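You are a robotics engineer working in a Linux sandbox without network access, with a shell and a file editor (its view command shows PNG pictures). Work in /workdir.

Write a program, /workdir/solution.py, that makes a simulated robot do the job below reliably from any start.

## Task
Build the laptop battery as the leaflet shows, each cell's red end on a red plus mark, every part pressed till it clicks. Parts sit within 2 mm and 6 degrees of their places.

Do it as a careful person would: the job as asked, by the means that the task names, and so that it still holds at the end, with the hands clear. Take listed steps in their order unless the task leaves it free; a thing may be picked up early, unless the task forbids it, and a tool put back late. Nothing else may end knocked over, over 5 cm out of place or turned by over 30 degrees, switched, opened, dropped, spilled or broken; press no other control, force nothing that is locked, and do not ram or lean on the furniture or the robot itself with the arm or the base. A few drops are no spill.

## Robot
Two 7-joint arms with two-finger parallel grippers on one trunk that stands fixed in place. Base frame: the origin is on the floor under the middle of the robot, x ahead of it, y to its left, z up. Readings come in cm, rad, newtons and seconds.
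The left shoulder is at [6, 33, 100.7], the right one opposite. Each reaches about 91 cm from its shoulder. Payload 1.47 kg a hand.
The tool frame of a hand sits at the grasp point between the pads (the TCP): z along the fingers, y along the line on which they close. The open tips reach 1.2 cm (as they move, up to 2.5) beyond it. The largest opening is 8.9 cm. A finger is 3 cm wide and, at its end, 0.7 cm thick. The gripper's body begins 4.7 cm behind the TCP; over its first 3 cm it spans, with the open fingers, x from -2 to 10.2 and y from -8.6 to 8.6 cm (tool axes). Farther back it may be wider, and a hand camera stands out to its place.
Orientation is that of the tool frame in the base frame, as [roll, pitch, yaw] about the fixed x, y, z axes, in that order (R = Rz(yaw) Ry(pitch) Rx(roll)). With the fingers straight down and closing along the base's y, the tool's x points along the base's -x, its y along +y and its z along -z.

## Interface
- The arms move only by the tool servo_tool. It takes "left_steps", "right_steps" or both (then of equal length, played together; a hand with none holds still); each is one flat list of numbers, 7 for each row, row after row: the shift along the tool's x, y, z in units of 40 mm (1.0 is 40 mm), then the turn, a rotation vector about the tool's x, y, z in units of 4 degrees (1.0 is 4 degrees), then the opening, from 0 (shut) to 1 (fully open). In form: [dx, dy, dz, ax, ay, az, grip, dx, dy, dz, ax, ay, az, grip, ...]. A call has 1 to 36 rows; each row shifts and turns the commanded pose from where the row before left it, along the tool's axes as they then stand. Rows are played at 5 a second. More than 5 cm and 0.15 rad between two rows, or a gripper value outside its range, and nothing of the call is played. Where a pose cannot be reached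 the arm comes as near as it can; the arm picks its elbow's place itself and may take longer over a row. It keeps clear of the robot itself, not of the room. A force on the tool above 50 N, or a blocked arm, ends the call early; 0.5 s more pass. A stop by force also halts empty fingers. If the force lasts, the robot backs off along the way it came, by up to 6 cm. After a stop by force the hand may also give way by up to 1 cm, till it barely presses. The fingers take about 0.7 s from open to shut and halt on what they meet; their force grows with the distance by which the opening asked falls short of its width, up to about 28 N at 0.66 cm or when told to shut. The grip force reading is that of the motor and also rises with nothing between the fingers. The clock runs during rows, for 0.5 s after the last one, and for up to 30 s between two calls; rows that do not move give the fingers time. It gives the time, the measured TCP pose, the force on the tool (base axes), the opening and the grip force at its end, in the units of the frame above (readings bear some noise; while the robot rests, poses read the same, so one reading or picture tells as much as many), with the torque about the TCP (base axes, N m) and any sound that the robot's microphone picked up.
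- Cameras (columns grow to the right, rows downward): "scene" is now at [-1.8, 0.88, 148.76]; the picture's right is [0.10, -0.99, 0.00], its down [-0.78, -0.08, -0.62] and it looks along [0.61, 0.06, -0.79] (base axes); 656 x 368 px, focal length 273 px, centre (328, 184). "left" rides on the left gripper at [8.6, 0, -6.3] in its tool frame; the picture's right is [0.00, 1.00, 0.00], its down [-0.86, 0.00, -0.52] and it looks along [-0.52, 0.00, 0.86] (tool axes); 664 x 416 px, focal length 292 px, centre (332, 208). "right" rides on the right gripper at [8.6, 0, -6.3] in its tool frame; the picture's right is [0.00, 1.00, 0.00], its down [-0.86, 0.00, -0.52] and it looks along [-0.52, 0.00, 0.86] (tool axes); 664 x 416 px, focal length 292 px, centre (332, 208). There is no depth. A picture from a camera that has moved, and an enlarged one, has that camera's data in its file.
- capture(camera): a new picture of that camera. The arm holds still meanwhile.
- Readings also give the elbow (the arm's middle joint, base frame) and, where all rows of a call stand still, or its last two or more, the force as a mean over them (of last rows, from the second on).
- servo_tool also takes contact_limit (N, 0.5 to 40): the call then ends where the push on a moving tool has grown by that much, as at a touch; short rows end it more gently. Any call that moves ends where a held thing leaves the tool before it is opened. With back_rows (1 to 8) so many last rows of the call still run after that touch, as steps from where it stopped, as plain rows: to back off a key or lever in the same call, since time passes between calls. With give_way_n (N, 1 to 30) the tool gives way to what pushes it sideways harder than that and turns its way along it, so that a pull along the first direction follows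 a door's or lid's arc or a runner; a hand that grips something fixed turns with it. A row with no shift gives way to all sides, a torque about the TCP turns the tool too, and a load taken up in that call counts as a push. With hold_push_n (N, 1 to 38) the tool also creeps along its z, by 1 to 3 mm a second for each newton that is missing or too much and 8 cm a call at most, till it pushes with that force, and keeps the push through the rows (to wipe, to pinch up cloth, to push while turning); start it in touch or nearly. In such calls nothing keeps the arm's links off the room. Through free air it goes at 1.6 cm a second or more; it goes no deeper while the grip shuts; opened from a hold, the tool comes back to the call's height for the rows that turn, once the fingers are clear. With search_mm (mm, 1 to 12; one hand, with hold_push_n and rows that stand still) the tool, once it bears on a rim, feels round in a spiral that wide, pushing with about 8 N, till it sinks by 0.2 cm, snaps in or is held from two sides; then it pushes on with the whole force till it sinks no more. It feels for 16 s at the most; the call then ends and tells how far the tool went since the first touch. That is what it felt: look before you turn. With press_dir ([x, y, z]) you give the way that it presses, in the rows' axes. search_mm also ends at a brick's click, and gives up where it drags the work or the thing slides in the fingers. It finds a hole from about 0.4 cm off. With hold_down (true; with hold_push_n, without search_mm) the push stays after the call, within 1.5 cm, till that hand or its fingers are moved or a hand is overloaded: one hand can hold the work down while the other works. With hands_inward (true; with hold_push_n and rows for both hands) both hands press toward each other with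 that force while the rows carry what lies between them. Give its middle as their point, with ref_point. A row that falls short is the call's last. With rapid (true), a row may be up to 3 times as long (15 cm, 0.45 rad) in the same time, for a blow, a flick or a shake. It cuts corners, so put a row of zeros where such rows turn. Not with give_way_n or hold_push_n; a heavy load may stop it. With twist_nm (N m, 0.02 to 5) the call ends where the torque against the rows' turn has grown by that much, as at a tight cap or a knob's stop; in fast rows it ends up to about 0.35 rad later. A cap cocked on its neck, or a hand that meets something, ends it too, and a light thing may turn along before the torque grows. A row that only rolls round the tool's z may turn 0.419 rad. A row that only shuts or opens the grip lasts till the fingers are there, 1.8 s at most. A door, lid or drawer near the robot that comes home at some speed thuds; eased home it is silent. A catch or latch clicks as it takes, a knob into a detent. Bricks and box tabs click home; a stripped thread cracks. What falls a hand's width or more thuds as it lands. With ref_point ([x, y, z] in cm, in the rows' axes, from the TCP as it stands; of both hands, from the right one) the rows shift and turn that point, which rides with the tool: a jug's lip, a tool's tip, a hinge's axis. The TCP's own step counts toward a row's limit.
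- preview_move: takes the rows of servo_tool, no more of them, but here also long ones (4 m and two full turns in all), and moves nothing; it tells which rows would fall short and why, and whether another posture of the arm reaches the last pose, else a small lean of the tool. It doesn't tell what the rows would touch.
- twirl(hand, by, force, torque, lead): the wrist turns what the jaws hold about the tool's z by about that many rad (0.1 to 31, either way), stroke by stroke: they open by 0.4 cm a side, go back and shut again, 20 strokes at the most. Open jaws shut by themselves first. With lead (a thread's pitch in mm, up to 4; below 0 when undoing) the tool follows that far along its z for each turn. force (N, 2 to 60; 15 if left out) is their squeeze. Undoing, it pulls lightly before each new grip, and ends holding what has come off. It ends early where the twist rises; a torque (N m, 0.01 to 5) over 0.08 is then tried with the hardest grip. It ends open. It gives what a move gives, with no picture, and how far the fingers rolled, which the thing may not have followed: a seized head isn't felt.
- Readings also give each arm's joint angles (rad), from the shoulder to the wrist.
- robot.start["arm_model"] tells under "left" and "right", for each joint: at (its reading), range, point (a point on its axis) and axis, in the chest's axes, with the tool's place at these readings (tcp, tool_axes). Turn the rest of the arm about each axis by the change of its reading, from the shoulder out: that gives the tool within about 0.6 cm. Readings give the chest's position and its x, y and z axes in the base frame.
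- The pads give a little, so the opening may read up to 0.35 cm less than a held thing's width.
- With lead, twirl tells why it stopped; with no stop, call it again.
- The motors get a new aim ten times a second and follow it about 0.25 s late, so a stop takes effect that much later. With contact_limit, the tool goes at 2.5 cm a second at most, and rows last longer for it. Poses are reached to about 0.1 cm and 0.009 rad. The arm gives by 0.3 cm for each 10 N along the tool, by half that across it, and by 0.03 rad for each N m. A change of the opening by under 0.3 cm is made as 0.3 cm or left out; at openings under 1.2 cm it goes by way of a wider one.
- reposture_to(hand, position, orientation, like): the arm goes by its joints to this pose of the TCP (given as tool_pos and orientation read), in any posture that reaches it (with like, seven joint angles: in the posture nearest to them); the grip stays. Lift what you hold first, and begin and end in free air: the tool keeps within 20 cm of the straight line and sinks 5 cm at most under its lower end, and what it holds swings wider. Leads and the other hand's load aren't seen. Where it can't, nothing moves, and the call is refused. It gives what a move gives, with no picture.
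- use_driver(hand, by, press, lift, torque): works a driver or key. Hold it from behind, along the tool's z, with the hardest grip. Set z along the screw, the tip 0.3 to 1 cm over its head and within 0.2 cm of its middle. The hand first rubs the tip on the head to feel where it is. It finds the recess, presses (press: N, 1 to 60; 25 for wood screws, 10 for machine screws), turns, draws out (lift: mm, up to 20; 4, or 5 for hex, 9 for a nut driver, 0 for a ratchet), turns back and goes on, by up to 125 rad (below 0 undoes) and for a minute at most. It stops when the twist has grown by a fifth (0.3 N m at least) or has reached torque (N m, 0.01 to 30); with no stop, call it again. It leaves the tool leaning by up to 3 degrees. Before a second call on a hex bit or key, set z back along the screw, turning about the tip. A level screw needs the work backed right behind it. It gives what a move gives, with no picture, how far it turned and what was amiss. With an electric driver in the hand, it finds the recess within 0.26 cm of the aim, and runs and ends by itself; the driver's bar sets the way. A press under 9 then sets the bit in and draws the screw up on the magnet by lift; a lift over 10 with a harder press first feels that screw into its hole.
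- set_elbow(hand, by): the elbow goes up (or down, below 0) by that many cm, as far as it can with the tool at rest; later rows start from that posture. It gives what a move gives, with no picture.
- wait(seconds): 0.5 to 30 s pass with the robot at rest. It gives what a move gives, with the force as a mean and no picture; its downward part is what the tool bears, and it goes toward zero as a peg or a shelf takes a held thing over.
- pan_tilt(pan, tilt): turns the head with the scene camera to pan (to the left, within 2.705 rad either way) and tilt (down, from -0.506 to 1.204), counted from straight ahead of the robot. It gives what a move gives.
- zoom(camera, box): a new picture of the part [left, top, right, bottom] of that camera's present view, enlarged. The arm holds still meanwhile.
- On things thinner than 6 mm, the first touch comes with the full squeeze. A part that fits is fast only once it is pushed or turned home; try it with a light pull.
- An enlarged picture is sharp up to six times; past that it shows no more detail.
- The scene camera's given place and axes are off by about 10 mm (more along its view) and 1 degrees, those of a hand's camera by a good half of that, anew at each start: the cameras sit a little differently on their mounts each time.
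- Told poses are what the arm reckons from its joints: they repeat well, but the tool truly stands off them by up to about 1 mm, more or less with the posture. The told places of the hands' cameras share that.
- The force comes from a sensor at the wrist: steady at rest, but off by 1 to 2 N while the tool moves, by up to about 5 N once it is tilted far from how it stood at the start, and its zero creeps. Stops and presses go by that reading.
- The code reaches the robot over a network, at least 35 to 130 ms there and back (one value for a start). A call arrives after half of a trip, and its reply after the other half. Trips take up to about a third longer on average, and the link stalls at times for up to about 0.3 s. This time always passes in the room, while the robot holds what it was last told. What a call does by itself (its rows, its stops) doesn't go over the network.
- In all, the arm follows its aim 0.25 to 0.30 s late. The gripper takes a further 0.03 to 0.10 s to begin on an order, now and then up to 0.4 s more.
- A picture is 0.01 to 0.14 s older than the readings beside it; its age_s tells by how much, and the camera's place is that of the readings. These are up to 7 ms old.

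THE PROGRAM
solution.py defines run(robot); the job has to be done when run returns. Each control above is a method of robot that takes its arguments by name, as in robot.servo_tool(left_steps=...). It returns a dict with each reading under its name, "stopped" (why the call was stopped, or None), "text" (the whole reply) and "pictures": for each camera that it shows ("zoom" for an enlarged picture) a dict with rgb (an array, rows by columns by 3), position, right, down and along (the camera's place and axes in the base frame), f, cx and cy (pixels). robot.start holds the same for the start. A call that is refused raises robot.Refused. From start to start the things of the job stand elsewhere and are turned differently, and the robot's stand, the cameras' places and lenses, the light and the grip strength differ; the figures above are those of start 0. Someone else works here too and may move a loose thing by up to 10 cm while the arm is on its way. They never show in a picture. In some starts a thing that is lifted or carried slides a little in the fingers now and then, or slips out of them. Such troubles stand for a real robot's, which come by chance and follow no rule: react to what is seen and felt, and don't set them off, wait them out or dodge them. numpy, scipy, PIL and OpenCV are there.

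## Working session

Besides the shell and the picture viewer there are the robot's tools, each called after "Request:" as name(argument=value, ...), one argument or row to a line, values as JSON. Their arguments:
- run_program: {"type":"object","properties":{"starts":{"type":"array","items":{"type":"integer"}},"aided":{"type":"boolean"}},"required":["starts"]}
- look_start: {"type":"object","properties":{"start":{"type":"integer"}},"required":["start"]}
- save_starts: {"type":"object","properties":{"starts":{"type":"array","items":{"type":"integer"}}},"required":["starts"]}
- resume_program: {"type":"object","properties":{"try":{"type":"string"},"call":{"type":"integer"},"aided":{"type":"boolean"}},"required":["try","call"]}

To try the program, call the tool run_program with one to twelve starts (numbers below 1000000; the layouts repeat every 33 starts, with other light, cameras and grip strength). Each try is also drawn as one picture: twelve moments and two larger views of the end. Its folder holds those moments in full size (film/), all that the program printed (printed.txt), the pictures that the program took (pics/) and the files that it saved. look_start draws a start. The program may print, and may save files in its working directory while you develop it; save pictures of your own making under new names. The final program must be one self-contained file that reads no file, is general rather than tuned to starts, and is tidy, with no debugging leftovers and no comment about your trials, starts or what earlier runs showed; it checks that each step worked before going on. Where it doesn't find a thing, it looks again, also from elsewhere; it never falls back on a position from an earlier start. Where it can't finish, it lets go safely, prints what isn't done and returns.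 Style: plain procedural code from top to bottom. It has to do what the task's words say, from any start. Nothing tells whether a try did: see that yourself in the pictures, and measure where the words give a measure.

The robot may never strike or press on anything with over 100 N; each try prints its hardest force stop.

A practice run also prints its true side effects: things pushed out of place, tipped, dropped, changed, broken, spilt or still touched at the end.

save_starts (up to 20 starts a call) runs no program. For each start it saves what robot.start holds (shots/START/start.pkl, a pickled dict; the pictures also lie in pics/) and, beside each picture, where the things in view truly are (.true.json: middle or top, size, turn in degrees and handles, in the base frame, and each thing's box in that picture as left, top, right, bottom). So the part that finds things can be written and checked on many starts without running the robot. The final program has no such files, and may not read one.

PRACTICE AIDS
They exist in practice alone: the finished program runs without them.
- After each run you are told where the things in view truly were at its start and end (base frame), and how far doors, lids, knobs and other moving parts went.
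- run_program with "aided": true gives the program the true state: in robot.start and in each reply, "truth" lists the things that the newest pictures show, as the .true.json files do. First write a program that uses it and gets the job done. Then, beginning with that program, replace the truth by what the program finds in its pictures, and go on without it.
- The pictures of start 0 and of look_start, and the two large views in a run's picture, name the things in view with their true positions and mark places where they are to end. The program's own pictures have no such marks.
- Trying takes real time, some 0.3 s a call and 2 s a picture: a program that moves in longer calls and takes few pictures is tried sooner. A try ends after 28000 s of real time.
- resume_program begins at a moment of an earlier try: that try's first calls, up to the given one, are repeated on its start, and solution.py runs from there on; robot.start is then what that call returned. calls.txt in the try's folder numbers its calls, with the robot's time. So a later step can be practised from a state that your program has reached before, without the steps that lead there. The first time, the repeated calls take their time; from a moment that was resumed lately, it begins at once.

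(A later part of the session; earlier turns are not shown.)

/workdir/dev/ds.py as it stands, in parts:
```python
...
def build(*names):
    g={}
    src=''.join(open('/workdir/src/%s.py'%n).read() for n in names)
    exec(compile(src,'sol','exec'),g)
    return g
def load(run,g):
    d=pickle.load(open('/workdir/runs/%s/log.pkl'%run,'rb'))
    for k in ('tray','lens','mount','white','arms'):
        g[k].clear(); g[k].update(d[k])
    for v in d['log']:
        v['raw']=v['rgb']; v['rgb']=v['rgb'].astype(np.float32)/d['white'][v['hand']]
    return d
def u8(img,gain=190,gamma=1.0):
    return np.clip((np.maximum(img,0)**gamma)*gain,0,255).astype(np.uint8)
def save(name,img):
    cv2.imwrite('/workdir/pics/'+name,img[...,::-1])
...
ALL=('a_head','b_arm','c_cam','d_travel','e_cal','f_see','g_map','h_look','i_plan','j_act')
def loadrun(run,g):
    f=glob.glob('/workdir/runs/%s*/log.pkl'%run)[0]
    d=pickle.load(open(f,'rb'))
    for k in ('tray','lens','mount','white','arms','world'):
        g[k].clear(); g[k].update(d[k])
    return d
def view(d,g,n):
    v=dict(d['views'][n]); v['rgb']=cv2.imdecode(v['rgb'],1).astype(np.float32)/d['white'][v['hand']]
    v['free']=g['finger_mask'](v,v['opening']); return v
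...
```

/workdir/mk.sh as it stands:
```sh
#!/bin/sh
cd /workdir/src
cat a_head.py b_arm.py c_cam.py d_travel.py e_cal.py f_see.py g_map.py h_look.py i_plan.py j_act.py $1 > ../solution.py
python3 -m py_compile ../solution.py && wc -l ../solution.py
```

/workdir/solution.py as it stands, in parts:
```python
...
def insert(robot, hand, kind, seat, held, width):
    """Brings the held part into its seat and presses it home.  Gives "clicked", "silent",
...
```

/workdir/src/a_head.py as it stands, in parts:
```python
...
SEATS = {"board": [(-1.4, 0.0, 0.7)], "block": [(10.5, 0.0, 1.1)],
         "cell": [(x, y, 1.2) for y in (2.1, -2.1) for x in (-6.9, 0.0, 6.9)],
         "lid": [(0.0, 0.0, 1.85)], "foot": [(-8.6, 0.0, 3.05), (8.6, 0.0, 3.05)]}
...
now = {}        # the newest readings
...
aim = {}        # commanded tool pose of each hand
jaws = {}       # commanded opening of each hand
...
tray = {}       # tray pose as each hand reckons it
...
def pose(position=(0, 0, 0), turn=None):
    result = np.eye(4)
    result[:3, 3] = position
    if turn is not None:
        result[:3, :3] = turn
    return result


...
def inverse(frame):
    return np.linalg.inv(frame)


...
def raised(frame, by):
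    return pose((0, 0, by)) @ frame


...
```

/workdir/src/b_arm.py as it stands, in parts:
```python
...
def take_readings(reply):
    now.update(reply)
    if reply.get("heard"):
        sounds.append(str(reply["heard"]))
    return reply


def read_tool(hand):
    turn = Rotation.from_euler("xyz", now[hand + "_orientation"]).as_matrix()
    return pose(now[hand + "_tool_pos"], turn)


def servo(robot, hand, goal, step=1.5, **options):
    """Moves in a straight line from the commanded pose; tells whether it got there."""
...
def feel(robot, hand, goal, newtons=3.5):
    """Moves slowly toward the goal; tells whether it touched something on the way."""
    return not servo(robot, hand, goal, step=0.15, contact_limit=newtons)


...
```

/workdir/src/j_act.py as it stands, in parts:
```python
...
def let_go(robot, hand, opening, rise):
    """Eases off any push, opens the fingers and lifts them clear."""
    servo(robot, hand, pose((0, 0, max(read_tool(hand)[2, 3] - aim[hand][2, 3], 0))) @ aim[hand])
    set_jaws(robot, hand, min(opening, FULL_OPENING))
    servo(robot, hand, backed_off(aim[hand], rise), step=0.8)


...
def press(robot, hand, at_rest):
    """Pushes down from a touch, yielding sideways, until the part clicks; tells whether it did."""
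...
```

View /workdir/pics/m.png

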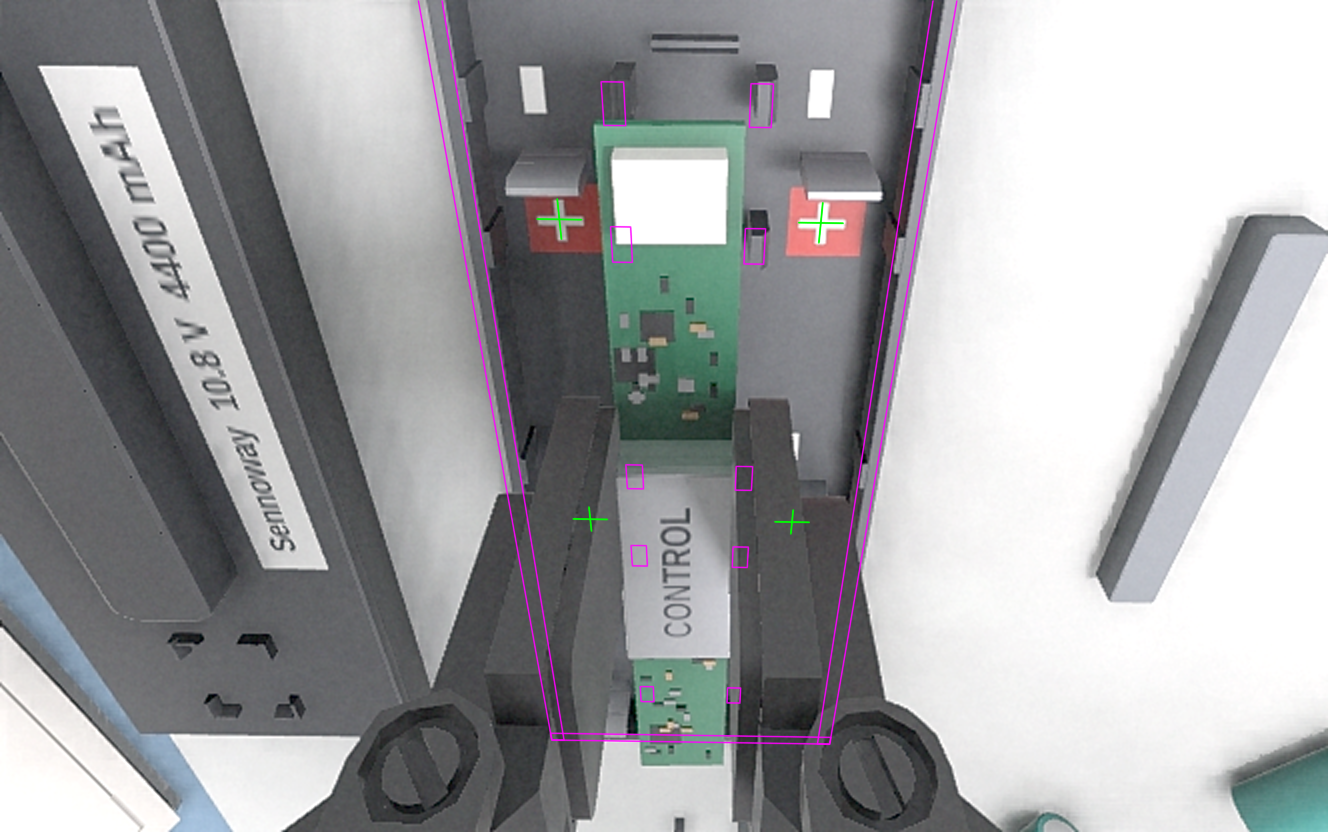

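```bash
cd /workdir; cat > /tmp/hov2.py <<'E'
import sys; sys.path.insert(0,'/workdir/dev')
from ds import *
g=build(*ALL); d=loadrun('011',g)
np.set_printoptions(precision=3,suppress=True)
T=g['tray']['left']; print(T); print(g['tray']['right']); print(g['lens']['left'])
for n,v in enumerate(d['views'][:45]):
    if 'measure_held' in v['by']:
        L=g['inverse'](T)@v['fit']; H=g['inverse'](v['tool'])@v['fit']
        print(n,'board in tray',L[:3,3],'yaw %.2f'%g['heading'](L[:3,0]),'tool',(g['inverse'](T)@v['tool'])[:3,3],'held',H[:3,3],'%.2f'%g['heading'](H[:3,0]), [t['centre'] for t in v['truth'] if 'control' in t['name']])
E
python3 /tmp/hov2.py; sed -n 120,200p runs/007*/solution.py; head -30 runs/007*/printed.txt | cut -c1-220;  sed -n 95,135p runs/011_start0/calls.txt | cut -c1-200
```

```text
[[-0.001  1.     0.    61.637]
 [-1.    -0.001  0.     2.005]
 [ 0.     0.     1.    74.689]
 [ 0.     0.     0.     1.   ]]
[[-0.     1.     0.    61.58 ]
 [-1.    -0.     0.     1.975]
 [ 0.     0.     1.    74.762]
 [ 0.     0.     0.     1.   ]]
[[ 1.     0.014 -0.004  0.493]
 [-0.014  1.     0.005  0.234]
 [ 0.004 -0.005  1.     1.299]
 [ 0.     0.     0.     1.   ]]
8 board in tray [-1.334  0.1    3.811] yaw -0.03 tool [0.002 0.105 6.082] held [-1.331 -0.001  2.273] 0.08 [[61.7, 3.4, 78.6]]
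9 board in tray [-1.419  0.025  3.666] yaw -0.04 tool [-0.078  0.019  5.929] held [-1.329 -0.001  2.271] 0.11 [[61.6, 3.4, 78.4]]
10 board in tray [-1.434  0.074  3.668] yaw -0.05 tool [-0.085  0.079  5.933] held [-1.332 -0.001  2.275] 0.11 [[61.7, 3.5, 78.4]]
11 board in tray [-1.475  0.051  3.679] yaw -0.04 tool [-0.125  0.058  5.943] held [-1.333  0.     2.274] 0.12 [[61.6, 3.5, 78.5]]
16 board in tray [-1.458  0.051  3.849] yaw -0.27 tool [-0.03   0.043  6.141] held [-1.427  0.003  2.293] 0.13 [[61.6, 3.5, 78.6]]
17 board in tray [-1.469  0.04   3.706] yaw 0.01 tool [-0.015  0.042  6.016] held [-1.443  0.003  2.316] 0.14 [[61.7, 3.5, 78.5]]
18 board in tray [-1.427  0.03   3.69 ] yaw 0.01 tool [0.025 0.032 5.996] held [-1.441  0.003  2.312] 0.13 [[61.6, 3.4, 78.5]]
19 board in tray [-1.459  0.04   3.653] yaw 0.02 tool [-0.005  0.043  5.966] held [-1.443  0.004  2.319] 0.12 [[61.7, 3.5, 78.4]]
24 board in tray [-1.448  0.016  3.88 ] yaw 0.10 tool [-0.008  0.025  6.157] held [-1.44   0.003  2.278] 0.06 [[61.6, 3.5, 78.7]]
25 board in tray [-1.355  0.06   3.664] yaw 0.08 tool [0.081 0.071 5.939] held [-1.435  0.004  2.275] 0.08 [[61.6, 3.4, 78.5]]
26 board in tray [-1.394  0.069  3.637] yaw 0.08 tool [0.041 0.081 5.909] held [-1.434  0.005  2.273] 0.08 [[61.7, 3.4, 78.4]]
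27 board in tray [-1.38   0.048  3.692] yaw 0.08 tool [0.051 0.061 5.959] held [-1.43   0.005  2.268] 0.08 [[61.6, 3.4, 78.5]]
32 board in tray [-1.452  0.062  3.652] yaw -0.10 tool [-0.019  0.055  6.095] held [-1.436  0.002  2.441] 0.09 [[61.7, 3.5, 78.4]]
33 board in tray [-1.426  0.1    3.687] yaw -0.08 tool [0.061 0.103 6.082] held [-1.426  0.004  2.432] 0.11 [[61.7, 3.4, 78.5]]
34 board in tray [-1.517  0.068  3.649] yaw -0.08 tool [-0.019  0.071  6.061] held [-1.438  0.004  2.449] 0.11 [[61.7, 3.5, 78.5]]
35 board in tray [-1.531  0.087  3.708] yaw -0.08 tool [-0.049  0.092  6.101] held [-1.423  0.004  2.43 ] 0.11 [[61.7, 3.5, 78.5]]
40 board in tray [-1.435  0.051  3.794] yaw -0.20 tool [-0.015  0.048  6.134] held [-1.42   0.003  2.339] 0.09 [[61.6, 3.5, 78.6]]
41 board in tray [-1.411  0.046  3.653] yaw -0.19 tool [0.004 0.045 5.995] held [-1.415  0.005  2.341] 0.10 [[61.6, 3.4, 78.4]]
42 board in tray [-1.379  0.074  3.657] yaw -0.19 tool [0.044 0.074 6.005] held [-1.423  0.006  2.347] 0.11 [[61.7, 3.4, 78.4]]
43 board in tray [-1.424  0.084  3.628] yaw -0.18 tool [0.014 0.084 5.995] held [-1.438  0.005  2.367] 0.10 [[61.7, 3.4, 78.4]]
    r=move(robot,h,[c[0],c[1],tipz+2.54-0.5],R,step=0.15,contact_limit=lim); sh(h,'touch',r)
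def run(robot):
    note(robot.start); load_arms(robot.start)
    h='right'
    goto(robot,'left',[38,33,100],down(180))
    pick(robot,h,[52,4-1.4],90,75.65,1.6); tr(robot,h,'control')
    place(robot,h,[61.5,2],90,75.15,4); tr(robot,h,'control')
    for f in (6,10,15,20):
        r=still(robot,h,4,hold_push_n=f); sh(h,f'push {f}',r)
    tr(robot,h,'control')
    r=still(robot,h,2,2.2/8.88); sh(h,'open',r)
    move(robot,h,[61.5,2,86]); tr(robot,h,'control')
    # block
    pick(robot,h,[56.2,-26.8],136,75.9,1.6); tr(robot,h,'block')
    place(robot,h,[61.5,2-10.5],-90,76.1,4); tr(robot,h,'block')
    for f in (6,10,15,20):
        r=still(robot,h,4,hold_push_n=f); sh(h,f'push {f}',r)
    r=still(robot,h,2,2.2/8.88); sh(h,'open',r)
    move(robot,h,[61.5,-8.5,86]); tr(robot,h,'block')
    # cell
    pick(robot,h,[46.7,-19.8],-59,75.4,1.8); tr(robot,h,'cell')
    place(robot,h,[63.59,2-6.93],-90,75.7,4); tr(robot,h,'cell')
    r=still(robot,h,2,2.3/8.88); sh(h,'open',r); tr(robot,h,'cell')
    move(robot,h,[63.59,2-6.93,81]); still(robot,h,1,0)
    r=move(robot,h,[63.59,2-6.93,78],step=0.15,contact_limit=3); sh(h,'touch',r)
    for f in (6,10,15,20,25):
        r=still(robot,h,4,hold_push_n=f); sh(h,f'push {f}',r)
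    move(robot,h,[63.59,2-6.93,86]); tr(robot,h,'cell')
above t 7.9 p [52.01, 2.61, 85.0] o [-3.14, -0.002, -1.575] F [0.0, -0.2, 0.1] M [0.02, 0.01, 0.0] op 3.16 0.1
down t 9.4 p [52.01, 2.61, 78.17] o [3.138, 0.003, -1.564] F [0.2, -0.2, 0.2] M [0.05, 0.03, 0.01] op 3.16 0.0
down2 t 10.5 p [51.97, 2.54, 78.26] o [-3.14, 0.0, -1.574] F [-0.3, -0.2, 0.6] M [0.02, -0.06, 0.0] op 3.16 0.0
grip t 11.5 p [51.92, 2.65, 78.17] o [-3.14, 0.002, -1.574] F [0.1, -0.1, 0.3] M [0.01, 0.0, 0.0] op 1.59 27.7
lift t 12.9 p [51.98, 2.52, 85.11] o [-3.14, 0.0, -1.574] F [-0.2, -0.3, -0.2] M [0.04, -0.03, 0.0] op 1.59 28.3
    truth [([52.0, 3.9, 82.9], -90.0, 1, [82.4, 83.3])]
over t 14.3 p [61.48, 1.99, 84.06] o [-3.14, 0.002, -1.573] F [0.0, 0.4, -0.2] M [-0.05, -0.01, -0.01] op 1.59 27.9
near t 15.6 p [61.45, 2.03, 79.25] o [3.14, -0.002, -1.566] F [0.0, -0.4, 0.0] M [0.06, 0.01, 0.0] op 1.59 27.7
near2 t 16.4 p [61.5, 2.01, 79.23] o [3.14, -0.002, -1.575] F [-0.1, -0.5, 0.1] M [0.08, -0.02, -0.01] op 1.59 28.1
stopped stopped in row 12 (right hand): the force on the tool changed by as much as was asked; the commanded pose now lies on the row's line, as far along as the tool got
touch t 19.5 p [61.57, 2.0, 77.9] o [-3.142, 0.0, -1.573] F [0.3, 0.0, 0.4] M [0.03, 0.02, 0.01] op 1.59 28.0
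     TEXT ["stopped in row 12 (right hand): the force on the tool changed by as much as was asked; the commanded pose now lies on the row's line, as far along as the tool got"]
    truth [([61.6, 3.4, 75.7], -90.0, 0, [75.2, 76.1])]
push 6 t 21.0 p [61.6, 2.03, 77.85] o [-3.138, 0.004, -1.573] F [-2.0, -1.3, 5.4] M [0.09, 0.0, 0.03] op 1.59 27.9
push 10 t 22.4 p [61.61, 2.03, 77.85] o [-3.136, 0.005, -1.573] F [-3.2, -1.5, 9.8] M [0.03, 0.04, 0.03] op 1.59 27.4
push 15 t 23.8 p [61.62, 2.05, 77.84] o [-3.136, 0.007, -1.573] F [-6.9, -4.0, 15.9] M [0.06, 0.14, 0.03] op 1.59 28.0
push 20 t 25.3 p [61.59, 2.05, 77.73] o [-3.139, 0.005, -1.571] F [-10.3, -6.3, 20.4] M [0.0, 0.21, 0.07] op 1.59 27.7
     TEXT ['heard: snap']
    truth [([61.6, 3.4, 75.5], -90.0, 0, [75.1, 75.9])]
open t 27.4 p [61.55, 2.01, 77.74] o [-3.138, 0.005, -1.571] F [-0.1, 0.1, 0.2] M [-0.01, -0.02, 0.01] op 2.19 0.1
    truth [([61.5, 3.4, 75.5], -90.0, 0, [75.1, 75.9])]
above t 31.9 p [56.19, -26.85, 85.01] o [-3.14, 0.001, -0.766] F [0.7, -0.3, -0.1] M [0.05, 0.07, 0.01] op 3.21 0.0
down t 33.4 p [56.17, -26.73, 78.44] o [-3.141, 0.001, -0.766] F [-0.1, -0.4, 0.3] M [0.06, -0.01, 0.0] op 3.21 0.0
down2 t 34.2 p [56.21, -26.86, 78.4] o [-3.141, 0.001, -0.766] F [-0.1, -0.3, 0.3] M [0.05, -0.02, 0.0] op 3.21 0.0
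grip t 35.2 p [56.21, -26.77, 78.41] o [3.14, 0.0, -0.771] F [-0.3, -0.2, 0.2] M [0.04, -0.05, 0.0] op 1.59 28.0
lift t 36.6 p [56.17, -26.9, 85.02] o [3.14, 0.0, -0.771] F [-0.2, -0.6, -0.2] M [0.09, -0.02, 0.0] op 1.59 28.1
    truth [([56.2, -26.9, 82.3], 136.0, 0, [81.5, 83.1])]
over t 39.8 p [61.51, -8.53, 83.99] o [3.14, 0.0, 1.571] F [0.1, -0.2, 0.6] M [0.02, 0.01, 0.0] op 1.59 27.9
near t 40.8 p [61.49, -8.44, 80.29] o [3.138, 0.0, 1.569] F [-0.2, 0.2, 0.4] M [-0.01, -0.03, 0.0] op 1.59 27.7
near2 t 41.6 p [61.47, -8.53, 80.24] o [-3.135, 0.0, 1.569] F [-0.3, -0.2, 0.1] M [0.02, -0.04, -0.01] op 1.59 28.0
95 129.4 s zoom
96 130.6 s servo_tool
97 131.6 s servo_tool
98 133.8 s servo_tool
99 134.8 s servo_tool
100 135.6 s servo_tool
101 136.4 s servo_tool
102 136.5 s zoom
103 137.7 s servo_tool
104 138.6 s servo_tool
105 140.6 s servo_tool
106 141.6 s servo_tool
107 142.4 s servo_tool
108 143.3 s servo_tool
109 143.3 s zoom
110 144.6 s servo_tool
111 145.4 s servo_tool
112 147.3 s servo_tool
113 148.3 s servo_tool
114 149.2 s servo_tool
115 150.0 s servo_tool
116 150.1 s zoom
117 155.7 s reposture_to
118 160.3 s servo_tool
119 161.1 s servo_tool
120 162.1 s servo_tool
121 164.1 s servo_tool
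122 165.3 s servo_tool
123 167.4 s reposture_to
124 168.3 s servo_tool
125 168.3 s capture
126 170.2 s servo_tool
127 170.3 s zoom
128 175.8 s reposture_to
129 176.6 s servo_tool
130 176.7 s zoom
131 179.1 s servo_tool
132 185.1 s reposture_to
133 185.9 s servo_tool
134 186.0 s zoom
135 186.9 s servo_tool
```

```bash
cd /workdir; cat > src/z_exp.py <<'E'


import pickle
def run(robot):
    d = pickle.load(open('/workdir/runs/011_start0/log.pkl', 'rb'))
    for k in ('tray', 'lens', 'mount', 'white', 'arms', 'world'): globals()[k].update(d[k])
    take_readings(robot.start)
    R2 = lambda v, n=2: np.round(np.asarray(v, float), n).tolist()
    hand = 'left'
    aim[hand] = read_tool(hand); jaws[hand] = 0.0
    v = d['views'][8]; held = inverse(v['tool']) @ v['fit']
    goal = tray[hand] @ pose(SEATS['board'][0]) @ inverse(held)
    def show(tag):
        L = inverse(tray[hand] @ pose(SEATS['board'][0])) @ read_tool(hand) @ held
        A = inverse(tray[hand] @ pose(SEATS['board'][0])) @ aim[hand] @ held
        print(tag, now['clock'], 'part', R2(L[:3, 3]), R2(Rotation.from_matrix(L[:3, :3]).as_rotvec(degrees=True)), 'aim', R2(A[:3, 3]), 'F', now[hand + '_contact_force'], 'M', now[hand + '_moment'], now.get('heard'), (now['stopped'] or '')[:300])
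    show('start')
    servo(robot, hand, raised(goal, 3)); show('hover')
    for k in range(3):
        servo(robot, hand, raised(goal, 1.62)); show('near')
        servo(robot, hand, aim[hand]); show(' still')
        feel(robot, hand, raised(goal, -0.5)); show(' feel')
        servo(robot, hand, raised(goal, 3)); show('hover')
    for off in (-0.05, -0.1, -0.15, -0.2, -0.25, -0.3):
        g = tray[hand] @ pose((0, off, 0)) @ inverse(tray[hand]) @ goal
        servo(robot, hand, raised(g, 1.62)); show('near %.2f' % off)
        feel(robot, hand, raised(g, 0.4)); show(' feel')
        servo(robot, hand, raised(g, 2)); show('hover')
    g = tray[hand] @ pose((0, 0.1, 0)) @ inverse(tray[hand]) @ goal
    servo(robot, hand, raised(g, 1.62)); show('near')
    feel(robot, hand, raised(g, -0.5)); show(' feel')
    r = take_readings(robot.servo_tool(left_steps=[0, 0, 0, 0, 0, 0, 0] * 4, hold_push_n=10, search_mm=3)); show('search'); print(r['text'])
    print([t for t in robot.capture(camera=hand).get('truth', []) if 'control' in t['name'] or 'tray' in t['name']])
    aim[hand] = read_tool(hand)
    print(press(robot, hand, np.zeros(3))); show('pressed')
    let_go(robot, hand, 2.2, 3); show('let go')
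E
./mk.sh z_exp.py
```

```text
1333 ../solution.py
```

Request:
resume_program(
  try="011_start0",
  call=95,
  aided=true,
)

```text
start 0: the program ran to its end; ended at 191 s after 47 calls; force stops 0; side effects: none; picture: runs/012_start0/film.png
truly, at the start (base frame, cm): control board middle [52.0, 4.0, 75.9], turned -90.0 degrees; yellow contact block middle [56.2, -26.8, 75.6], turned 136.0 degrees; battery cell middle [51.9, 22.2, 75.7], turned 70.0 degrees; battery cell middle [74.9, -20.5, 75.7], turned 92.0 degrees; battery cell middle [52.1, 32.3, 75.7], turned -114.0 degrees; battery cell middle [46.7, -19.8, 75.7], turned -59.0 degrees; battery cell middle [43.8, 15.2, 75.7], turned -130.0 degrees; battery cell middle [69.8, -22.6, 75.7], turned -72.0 degrees; battery lid middle [71.7, 2.0, 75.9], turned -90.0 degrees; grey battery foot middle [61.7, 23.3, 75.3], turned 30.0 degrees; grey battery foot middle [58.7, -16.6, 75.3], turned 72.0 degrees
truly, at the end (base frame, cm): control board middle [61.5, 3.4, 75.5], turned -90.0 degrees; yellow contact block middle [56.2, -26.8, 75.6], turned 136.0 degrees; battery cell middle [51.9, 22.2, 75.7], turned 70.0 degrees; battery cell middle [74.9, -20.5, 75.7], turned 91.0 degrees; battery cell middle [52.1, 32.3, 75.7], turned -114.0 degrees; battery cell middle [46.7, -19.8, 75.7], turned -59.0 degrees; battery cell middle [43.8, 15.2, 75.7], turned -130.0 degrees; battery cell middle [69.8, -22.6, 75.7], turned -72.0 degrees; battery lid middle [71.7, 2.0, 75.9], turned -90.0 degrees; grey battery foot middle [61.7, 23.3, 75.3], turned 30.0 degrees; grey battery foot middle [58.7, -16.6, 75.3], turned 72.0 degrees; battery shell middle [61.5, 2.0, 75.6], turned -90.0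 degrees; battery work board middle [59.5, 2.0, 74.7], turned -90.0 degrees; battery leaflet middle [89.4, 1.0, 87.3], turned -84.0 degrees
0.07] aim [0.0, -0.3, 0.96] F [0.1, -0.2, -0.2] M [0.03, -0.06, -0.02] None stopped in row 7 (left hand): the force on the tool changed by as much as was asked; the commanded pose now lies on the row's line, as far along as the tool got
hover 169.2 part [-0.05, -0.33, 2.01] [0.4, -0.14, -0.07] aim [0.0, -0.3, 2.0] F [-0.2, -0.2, -0.1] M [0.02, -0.03, -0.02] None 
near 170.0 part [-0.04, 0.11, 1.65] [0.4, -0.14, -0.07] aim [0.0, 0.1, 1.62] F [-0.2, -0.1, 0.0] M [0.01, -0.04, 0.0] None 
 feel 172.1 part [-0.06, 0.16, 0.93] [0.4, -0.14, -0.07] aim [0.0, 0.1, 0.94] F [0.0, 0.1, 0.0] M [-0.02, 0.01, -0.01] None stopped in row 8 (left hand): the force on the tool changed by as much as was asked; the commanded pose now lies on the row's line, as far along as the tool got
search 179.7 part [0.04, -0.21, 0.12] [-0.36, 0.26, -0.0] aim [0.0, 0.1, 0.94] F [0.2, 0.8, 3.6] M [-0.12, -0.1, 0.01] None stopped in row 4 (left hand): it sank and bears again, or is held from two sides; the commanded pose is now the measured one
clock: 179.7
left_tool_pos: [61.44, 2.01, 77.77]
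left_orientation: [3.134, 0.01, -1.57]
left_contact_force: [0.2, 0.8, 3.6]
left_mean force: [-0.58, 0.41, 7.29]
left_moment: [-0.12, -0.1, 0.01]
left_opening: 1.59
left_finger_force: 28.3
left_joint angles: [0.49, 0.789, 0.028, 1.45, -0.033, 0.915, -1.042]
left_elbow: [27.51, 21.31, 117.59]
right_tool_pos: [35.95, -34.97, 98.69]
right_orientation: [3.14, 0.0, 0.0]
right_contact_force: [-0.1, -0.3, 0.4]
right_mean force: [-0.04, -0.24, 0.22]
right_moment: [0.04, -0.03, -0.01]
right_opening: 8.88
right_finger_force: 0.1
right_joint angles: [-0.065, -0.607, 0.0, 2.525, -0.002, 1.223, -0.063]
right_elbow: [-6.39, -32.19, 127.79]
left joints allow a turn about the tool's z of: [2.443, -4.538]
the left tool went since the first touch: [-0.35, -0.09, -0.8]
chest position: [0.0, 0.01, 100.7]
chest axes: [[1.0, 0.0, 0.0001], [0.0, 1.0, 0.0], [-0.0001, 0.0, 1.0]]
head pan, tilt: [0.105, 0.908]
stopped in row 4 (left hand): it sank and bears again, or is held from two sides; the commanded pose is now the measured one
[{'name': 'control board', 'centre': [61.5, 3.4, 75.6], 'size': [12.9, 1.6, 0.8], 'yaw': -90.0, 'tilt': 0, 'foot_top_z': [75.2, 76.0]}]
True
pressed 187.1 part [0.07, -0.13, 0.01] [-0.02, 0.21, -0.06] aim [-0.11, -0.37, -0.96] F [-2.1, 1.7, 15.7] M [0.1, 0.12, 0.02] snap 
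let go 191.2 part [-0.11, -0.32, 3.04] [-0.24, 0.38, -0.18] aim [-0.11, -0.35, 3.01] F [0.1, 0.3, 0.2] M [-0.04, 0.01, -0.01] snap
```

```bash
cd /workdir; cut -c1-150 runs/012_start0/printed.txt | head -40
```

```text
start 129.4 part [0.06, 0.02, 3.09] [-0.13, -0.19, -0.06] aim [0.06, 0.02, 3.09] F [0.0, 0.1, -0.5] M [-0.02, -0.01, 0.01] None 
hover 130.5 part [-0.05, 0.02, 3.09] [0.4, -0.14, -0.07] aim [0.0, -0.0, 3.0] F [-0.5, 0.4, 0.2] M [-0.06, -0.08, 0.0] None 
near 131.3 part [0.01, -0.0, 1.63] [0.4, -0.14, -0.07] aim [0.0, -0.0, 1.62] F [-0.2, 0.0, 0.2] M [0.0, -0.04, 0.0] None 
 still 132.1 part [-0.0, -0.02, 1.62] [0.4, -0.14, -0.07] aim [0.0, -0.0, 1.62] F [-0.2, 0.0, 0.1] M [0.0, -0.04, -0.01] None 
 feel 134.5 part [0.06, 0.05, 0.91] [0.4, -0.14, -0.07] aim [0.0, -0.0, 0.92] F [0.0, 0.0, 0.0] M [0.03, 0.01, 0.0] None stopped in row 9 (left hand):
hover 135.5 part [0.03, -0.05, 3.0] [0.4, -0.14, -0.07] aim [0.0, -0.0, 3.0] F [-0.2, -0.1, -0.5] M [0.01, -0.03, -0.01] None 
near 136.3 part [0.06, 0.06, 1.72] [0.4, -0.14, -0.07] aim [0.0, -0.0, 1.62] F [0.0, -0.1, 0.0] M [0.0, 0.0, -0.01] None 
 still 137.2 part [0.04, 0.01, 1.64] [0.4, -0.14, -0.07] aim [0.0, -0.0, 1.62] F [-0.2, 0.1, -0.6] M [-0.02, -0.03, 0.0] None 
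 feel 139.3 part [0.01, 0.06, 0.91] [0.4, -0.14, -0.07] aim [0.0, -0.0, 0.92] F [-0.5, 0.0, 0.2] M [0.01, -0.06, -0.01] None stopped in row 8 (left ha
hover 140.3 part [0.01, -0.03, 2.99] [0.4, -0.14, -0.07] aim [0.0, -0.0, 3.0] F [-0.2, 0.1, -0.2] M [-0.02, -0.03, -0.01] None 
near 141.2 part [0.06, 0.06, 1.76] [0.45, -0.19, -0.07] aim [0.0, -0.0, 1.62] F [0.3, -0.4, 0.2] M [0.05, 0.03, 0.0] None 
 still 142.0 part [-0.03, -0.01, 1.6] [0.4, -0.14, -0.07] aim [0.0, -0.0, 1.62] F [0.2, -0.1, -0.2] M [0.01, 0.02, -0.01] None 
 feel 144.2 part [0.01, 0.03, 0.92] [0.4, -0.14, -0.07] aim [0.0, -0.0, 0.93] F [-0.1, 0.2, 0.0] M [-0.05, -0.01, 0.0] None stopped in row 8 (left han
hover 145.2 part [-0.04, -0.04, 2.99] [0.4, -0.14, -0.07] aim [0.0, -0.0, 3.0] F [0.2, 0.0, -0.1] M [-0.01, 0.03, 0.0] None 
near -0.05 146.0 part [0.03, -0.05, 1.68] [0.4, -0.14, -0.07] aim [0.0, -0.05, 1.62] F [-0.1, -0.1, 0.0] M [0.0, -0.02, 0.0] None 
 feel 148.3 part [-0.0, -0.04, 0.94] [0.4, -0.14, -0.07] aim [0.0, -0.05, 0.95] F [0.0, 0.2, -0.1] M [-0.03, 0.02, 0.0] None stopped in row 8 (left ha
hover 149.3 part [-0.0, -0.08, 1.97] [0.4, -0.14, -0.07] aim [0.0, -0.05, 2.0] F [-0.2, 0.0, 0.0] M [-0.01, -0.03, -0.01] None 
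near -0.10 150.1 part [-0.0, -0.09, 1.56] [0.4, -0.14, -0.07] aim [0.0, -0.1, 1.62] F [-0.1, 0.3, -0.3] M [-0.06, -0.03, 0.0] None 
 feel 152.4 part [0.02, -0.04, 0.92] [0.4, -0.14, -0.07] aim [0.0, -0.1, 0.93] F [-0.4, 0.4, 0.6] M [-0.06, -0.02, -0.01] None stopped in row 9 (left 
hover 153.2 part [-0.07, -0.2, 1.95] [0.28, -0.14, -0.07] aim [0.0, -0.1, 2.0] F [0.0, 0.1, -0.5] M [-0.02, 0.0, -0.01] None 
near -0.15 154.0 part [-0.03, -0.14, 1.56] [0.4, -0.14, -0.07] aim [0.0, -0.15, 1.62] F [-0.2, 0.1, -0.1] M [-0.01, -0.03, -0.01] None 
 feel 156.4 part [-0.04, -0.15, 0.3] [0.4, -0.14, -0.07] aim [0.0, -0.15, 0.4] F [0.0, 0.0, -0.6] M [-0.03, -0.02, -0.01] None 
hover 157.4 part [-0.07, -0.15, 1.91] [0.4, -0.14, -0.07] aim [0.0, -0.15, 2.0] F [0.0, 0.2, -0.6] M [-0.03, 0.0, 0.0] None 
near -0.20 158.3 part [-0.06, -0.26, 1.53] [0.4, -0.14, -0.07] aim [0.0, -0.2, 1.62] F [0.1, 0.0, -0.2] M [0.0, 0.01, 0.0] None 
 feel 160.7 part [-0.06, -0.19, 0.33] [0.4, -0.14, -0.07] aim [0.0, -0.2, 0.4] F [0.4, -0.2, -0.1] M [-0.05, -0.01, -0.01] None 
hover 161.7 part [-0.1, -0.23, 1.9] [0.4, -0.14, -0.07] aim [0.0, -0.2, 2.0] F [-0.1, 0.2, -0.1] M [-0.04, -0.02, -0.01] None 
near -0.25 162.5 part [-0.05, -0.27, 1.46] [0.4, -0.14, -0.07] aim [0.0, -0.25, 1.62] F [-0.2, -0.1, -0.6] M [0.01, -0.04, -0.01] None 
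 feel 164.6 part [-0.05, -0.25, 0.93] [0.4, -0.14, -0.07] aim [0.0, -0.25, 0.94] F [-0.1, 0.1, -0.1] M [-0.02, -0.02, 0.0] None stopped in row 8 (left
hover 165.4 part [-0.08, -0.3, 2.03] [0.4, -0.14, -0.07] aim [0.0, -0.25, 2.0] F [-0.2, 0.0, -0.5] M [0.0, -0.03, -0.01] None 
near -0.30 166.2 part [-0.07, -0.27, 1.65] [0.4, -0.14, -0.07] aim [0.0, -0.3, 1.62] F [-0.1, 0.1, -0.1] M [-0.01, -0.02, 0.0] None 
 feel 168.2 part [-0.06, -0.26, 0.95] [0.4, -0.14, -0.07] aim [0.0, -0.3, 0.96] F [0.1, -0.2, -0.2] M [0.03, -0.06, -0.02] None stopped in row 7 (left
hover 169.2 part [-0.05, -0.33, 2.01] [0.4, -0.14, -0.07] aim [0.0, -0.3, 2.0] F [-0.2, -0.2, -0.1] M [0.02, -0.03, -0.02] None 
near 170.0 part [-0.04, 0.11, 1.65] [0.4, -0.14, -0.07] aim [0.0, 0.1, 1.62] F [-0.2, -0.1, 0.0] M [0.01, -0.04, 0.0] None 
 feel 172.1 part [-0.06, 0.16, 0.93] [0.4, -0.14, -0.07] aim [0.0, 0.1, 0.94] F [0.0, 0.1, 0.0] M [-0.02, 0.01, -0.01] None stopped in row 8 (left han
search 179.7 part [0.04, -0.21, 0.12] [-0.36, 0.26, -0.0] aim [0.0, 0.1, 0.94] F [0.2, 0.8, 3.6] M [-0.12, -0.1, 0.01] None stopped in row 4 (left han
clock: 179.7
left_tool_pos: [61.44, 2.01, 77.77]
left_orientation: [3.134, 0.01, -1.57]
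left_contact_force: [0.2, 0.8, 3.6]
left_mean force: [-0.58, 0.41, 7.29]
```

```bash
cd /workdir; cat > /tmp/hov3.py <<'E'
import sys; sys.path.insert(0,'/workdir/dev')
from ds import *
g=build(*ALL); d=loadrun('011',g)
np.set_printoptions(precision=3,suppress=True)
T=g['tray']['left']
for n,v in enumerate(d['views'][:28]):
    if 'measure_held' in v['by']:
        v=view(d,g,n)
        F,s=g['fit_part']('board',v['fit'],[v],(1,1,1,0.7,15,3),0.3)
        L=g['inverse'](T)@F; H=g['inverse'](v['tool'])@F
        pp=[(k,np.round(p-g['project'](v,g['apply'](T,g['PLUS_MARKS'][k])),2)) for k,p in g['plus_pixels'](v,T)]
        print(n,'board in tray',L[:3,3],'yaw %.2f'%g['heading'](L[:3,0]),'held',H[:3,3],'%.2f'%g['heading'](H[:3,0]),'%.2f %.2f'%(v['share'],s),pp)
E
python3 /tmp/hov3.py; cat src/collect.py; cat runs/011_start0/pics/010_zoom.json; grep -h -i "tray\|lens" runs/010*/printed.txt | cut -c1-250 | head -20
```

```text
8 board in tray [-1.324  0.101  3.823] yaw -0.03 held [-1.322 -0.002  2.262] 0.09 0.90 0.90 [(4, array([0.42, 1.08]))]
9 board in tray [-1.401  0.025  3.688] yaw -0.03 held [-1.312 -0.001  2.248] 0.10 0.90 0.89 [(4, array([1.06, 1.08]))]
10 board in tray [-1.42   0.074  3.686] yaw -0.04 held [-1.318 -0.001  2.257] 0.11 0.89 0.89 [(4, array([0.64, 0.56]))]
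11 board in tray [-1.457  0.049  3.702] yaw -0.02 held [-1.315  0.002  2.251] 0.10 0.89 0.89 [(1, array([1.15, 1.22])), (4, array([0.67, 0.63]))]
16 board in tray [-1.465  0.05   3.841] yaw -0.28 held [-1.433  0.003  2.301] 0.13 0.91 0.92 [(1, array([0.58, 1.83])), (4, array([0.55, 1.26]))]
17 board in tray [-1.467  0.039  3.707] yaw 0.02 held [-1.441  0.004  2.315] 0.13 0.90 0.90 [(4, array([1.16, 1.04]))]
18 board in tray [-1.429  0.029  3.689] yaw 0.03 held [-1.443  0.004  2.313] 0.12 0.90 0.90 [(4, array([1.1 , 1.09]))]
19 board in tray [-1.451  0.039  3.663] yaw 0.03 held [-1.435  0.004  2.309] 0.11 0.90 0.91 [(4, array([1.23, 0.62]))]
24 board in tray [-1.436  0.012  3.894] yaw 0.12 held [-1.428  0.007  2.263] 0.03 0.92 0.92 [(1, array([0.48, 1.03])), (4, array([0.34, 0.42]))]
25 board in tray [-1.336  0.059  3.688] yaw 0.09 held [-1.417  0.004  2.252] 0.07 0.90 0.90 []
26 board in tray [-1.392  0.068  3.641] yaw 0.09 held [-1.432  0.006  2.269] 0.07 0.90 0.90 [(4, array([ 0.58, -0.18]))]
27 board in tray [-1.367  0.047  3.707] yaw 0.10 held [-1.417  0.007  2.253] 0.06 0.89 0.89 [(4, array([ 0.5, -0.2]))]
import pickle
def run(robot):
    truth={}
    log=[]
    orig=photograph
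    def ph(robot,hand,points=None,tag=None):
        v=orig(robot,hand,points)
        for t in now.get('truth',[]):
            if 'size' in t: truth[(t['name'],round(t['centre'][0]),round(t['centre'][1]))]=t
        log.append({**v,'rgb':np.round(v['rgb']*white[hand]).astype(np.uint8),'white':white[hand].copy(),'tag':tag,'truth':now.get('truth'),'opening':now[hand+'_opening']})
        return v
    globals()['photograph']=ph
    so=solve_camera
    def sc(hand,s,height=None):
        r=so(hand,s,height); print(hand,len(s),'res %.3f'%r,'lens',np.round(lens[hand][:3,3],2),np.round(Rotation.from_matrix(lens[hand][:3,:3]).as_rotvec(degrees=True),2),'tray',np.round(tray[hand][:3,3],2),round(heading(tray[hand][:3,0]),2),height); return r
    globals()['solve_camera']=sc
    try:
        prepare(robot)
        print([t['centre'] for t in truth.values() if 'shell' in t['name']],np.round(mount['left'][:3,3],2),np.round(mount['right'][:3,3],2),white)
        for hand,sg in (('right',1),('left',-1)):
            T=tray[hand]
            for y in (-14,6):
                ok=look_down(robot,hand,apply(T,(sg*19,y,0)),32,(0,20,-20,180,160,200))
                if ok: ph(robot,hand,tag='survey')
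                else: print('no survey',hand,y)
            ncell=0
            for t in list(truth.values()):
                kind=t['name'].split()[-1]
                if kind not in HALF or 'work' in t['name']: continue
                c=np.array(t['centre']); lx=apply(inverse(T),c)[0]
                if (lx>0.5)!=(sg>0): continue
                if kind=='cell':
                    ncell+=1
                    if ncell>1 and t['tilt']==9: continue
                out=heading(c-arms[hand]['point'][0])
                yaws=[out+d for d in (0,45,-45,90,-90,135,-135)] if kind not in('lid','board') else (0,180,30,-30)
                if not look_down(robot,hand,c,20 if kind!='lid' else 25,yaws): print('no look',t); continue
                P=pose(c)@turned('z',t['yaw'])
                ph(robot,hand,apply(P,corners(np.array(HALF[kind])+(3,3,0))),tag=('top',t))
                set_jaws(robot,hand,3.2)
                done=False
                for lean in (0,10,20,30):
                    for flip in (0,180):
                        if done: break
                        R=turned('zyz',[out,-lean,-out])@tool_turn(t['yaw']+flip)
                        if c[0]>T[0,3]+8 and R[0,0]>0.3: continue
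                        done=travel(robot,hand,pose(c)@R@pose((0,0,-7)))
                if done: ph(robot,hand,apply(P,corners(np.array(HALF[kind])+(1.5,1.5,0))),tag=('pre',t))
                servo(robot,hand,aim[hand]@pose((0,0,-3)))
                set_jaws(robot,hand,FULL_OPENING)
            park(robot,hand)
    finally:
        pickle.dump(dict(log=log,tray=tray,lens=lens,mount=mount,white=white,truth=list(truth.values()),arms=arms),open('log.pkl','wb'))
{"position": [62.23, -0.01, 101.36], "right": [-0.0103, -0.9999, 0.0017], "down": [-0.9999, 0.0103, -0.0026], "along": [0.0026, -0.0017, -1.0], "f": 579.5, "cx": 384.3, "cy": 208.1, "age_s": 0.045}left 40 res 0.008 lens [0.45 0.15 1.31] [-0.47 -0.14 -0.81] tray [61.64  2.   74.67] -89.98 None
left 40 res 0.009 lens [0.45 0.15 1.28] [-0.47 -0.14 -0.81] tray [61.63  2.   74.7 ] -89.98 74.7
right 41 res 0.004 lens [ 0.21  0.4  -0.03] [0.07 0.57 0.11] tray [61.56  1.97 74.88] -90.02 None
right 41 res 0.009 lens [0.2  0.37 0.08] [0.08 0.58 0.11] tray [61.58  1.97 74.77] -90.01 74.77
left 39 res 0.010 lens [-0.09 -0.32 -1.05] [-0.15 -0.42  0.46] tray [66.58  7.18 74.72] -89.93 None
left 39 res 0.011 lens [-0.09 -0.3  -1.1 ] [-0.15 -0.42  0.46] tray [66.57  7.18 74.77] -89.93 74.77
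right 39 res 0.006 lens [ 0.15 -0.15  0.1 ] [0.02 0.42 0.31] tray [66.59  6.98 74.73] -89.97 None
right 39 res 0.006 lens [ 0.15 -0.14  0.07] [0.01 0.43 0.3 ] tray [66.58  6.98 74.77] -89.96 74.77
left 40 res 0.007 lens [-0.2  -0.39 -1.12] [ 0.03 -0.57  0.01] tray [56.51  7.   74.76] -90.04 None
left 40 res 0.007 lens [-0.2  -0.38 -1.15] [ 0.02 -0.56  0.01] tray [56.5   7.01 74.8 ] -90.04 74.8
right 40 res 0.007 lens [-0.   -0.15 -0.12] [ 0.47  0.39 -0.29] tray [56.65  7.   74.88] -89.97 None
right 40 res 0.007 lens [ 0.   -0.16 -0.05] [ 0.49  0.38 -0.29] tray [56.66  6.99 74.81] -89.97 74.81
left 40 res 0.009 lens [-0.1   0.38  0.83] [ 0.06 -0.48  0.84] tray [61.57 -3.12 74.69] -89.94 None
left 40 res 0.010 lens [-0.11  0.41  0.78] [ 0.08 -0.48  0.85] tray [61.56 -3.12 74.75] -89.95 74.75
right 38 res 0.005 lens [ 0.    0.13 -0.73] [-0.24 -0.23 -0.37] tray [61.58 -3.01 74.87] -90.02 None
right 38 res 0.011 lens [ 0.02  0.11 -0.59] [-0.22 -0.25 -0.36] tray [61.6  -3.02 74.73] -90.03 74.73
left 40 res 0.008 lens [ 0.01 -0.12 -0.72] [ 0.33  0.32 -0.44] tray [61.56 -2.98 74.83] -90.04 None
left 40 res 0.009 lens [ 0.01 -0.14 -0.66] [ 0.33  0.32 -0.45] tray [61.57 -2.99 74.76] -90.03 74.76
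right 40 res 0.007 lens [0.05 0.41 0.12] [-0.48  0.12  0.58] tray [61.48 -2.95 74.84] -90.03 None
right 40 res 0.008 lens [0.05 0.39 0.22] [-0.48  0.11  0.58] tray [61.5  -2.96 74.74] -90.03 74.74
```

```bash
cd /workdir; cat > /tmp/orth.py <<'E'
import sys,json; sys.path.insert(0,'/workdir/dev')
from ds import *
g=build(*ALL); d=loadrun('011',g)
def pic(n,hand):
    j=json.load(open('runs/011_start0/pics/%03d_zoom.json'%n)); rgb=cv2.imread('runs/011_start0/pics/%03d_zoom.png'%n)[...,::-1]
    t=g['told_camera'](j)
    return dict(rgb=rgb.astype(np.float32)/g['white'][hand],f=j['f'],centre=(j['cx'],j['cy']),camera=t@g['lens'][hand],free=np.ones(rgb.shape[:2],np.uint8))
ims=[]
for v,hand,z,span in ((view(d,g,8),'left',0.3,(0,7,-4,4)),(view(d,g,8),'left',1.2,(0,7,-4,4))):
    c=0.01
    im,valid,xy=g['top_view'](v,g['raised'](g['tray'][hand],z),span,c)
    im=u8(im,230,0.55).copy()
    for y in (-3.4,-3.1,-2.1,-0.8,0,0.8,2.1,3.1,3.4):
        r=int((y-span[2])/c)
        for x in range(0,im.shape[1],20): cv2.line(im,(x,r),(x+6,r),(255,0,255),1)
    ims.append(im)
    print((g['inverse'](g['tray'][hand])@v['camera'])[:3,3])
save('m.png',np.hstack(ims))
E
python3 /tmp/orth.py
```

```text
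[ 7.73176619 -0.36755933 11.30305356]
[ 7.73176619 -0.36755933 11.30305356]
```

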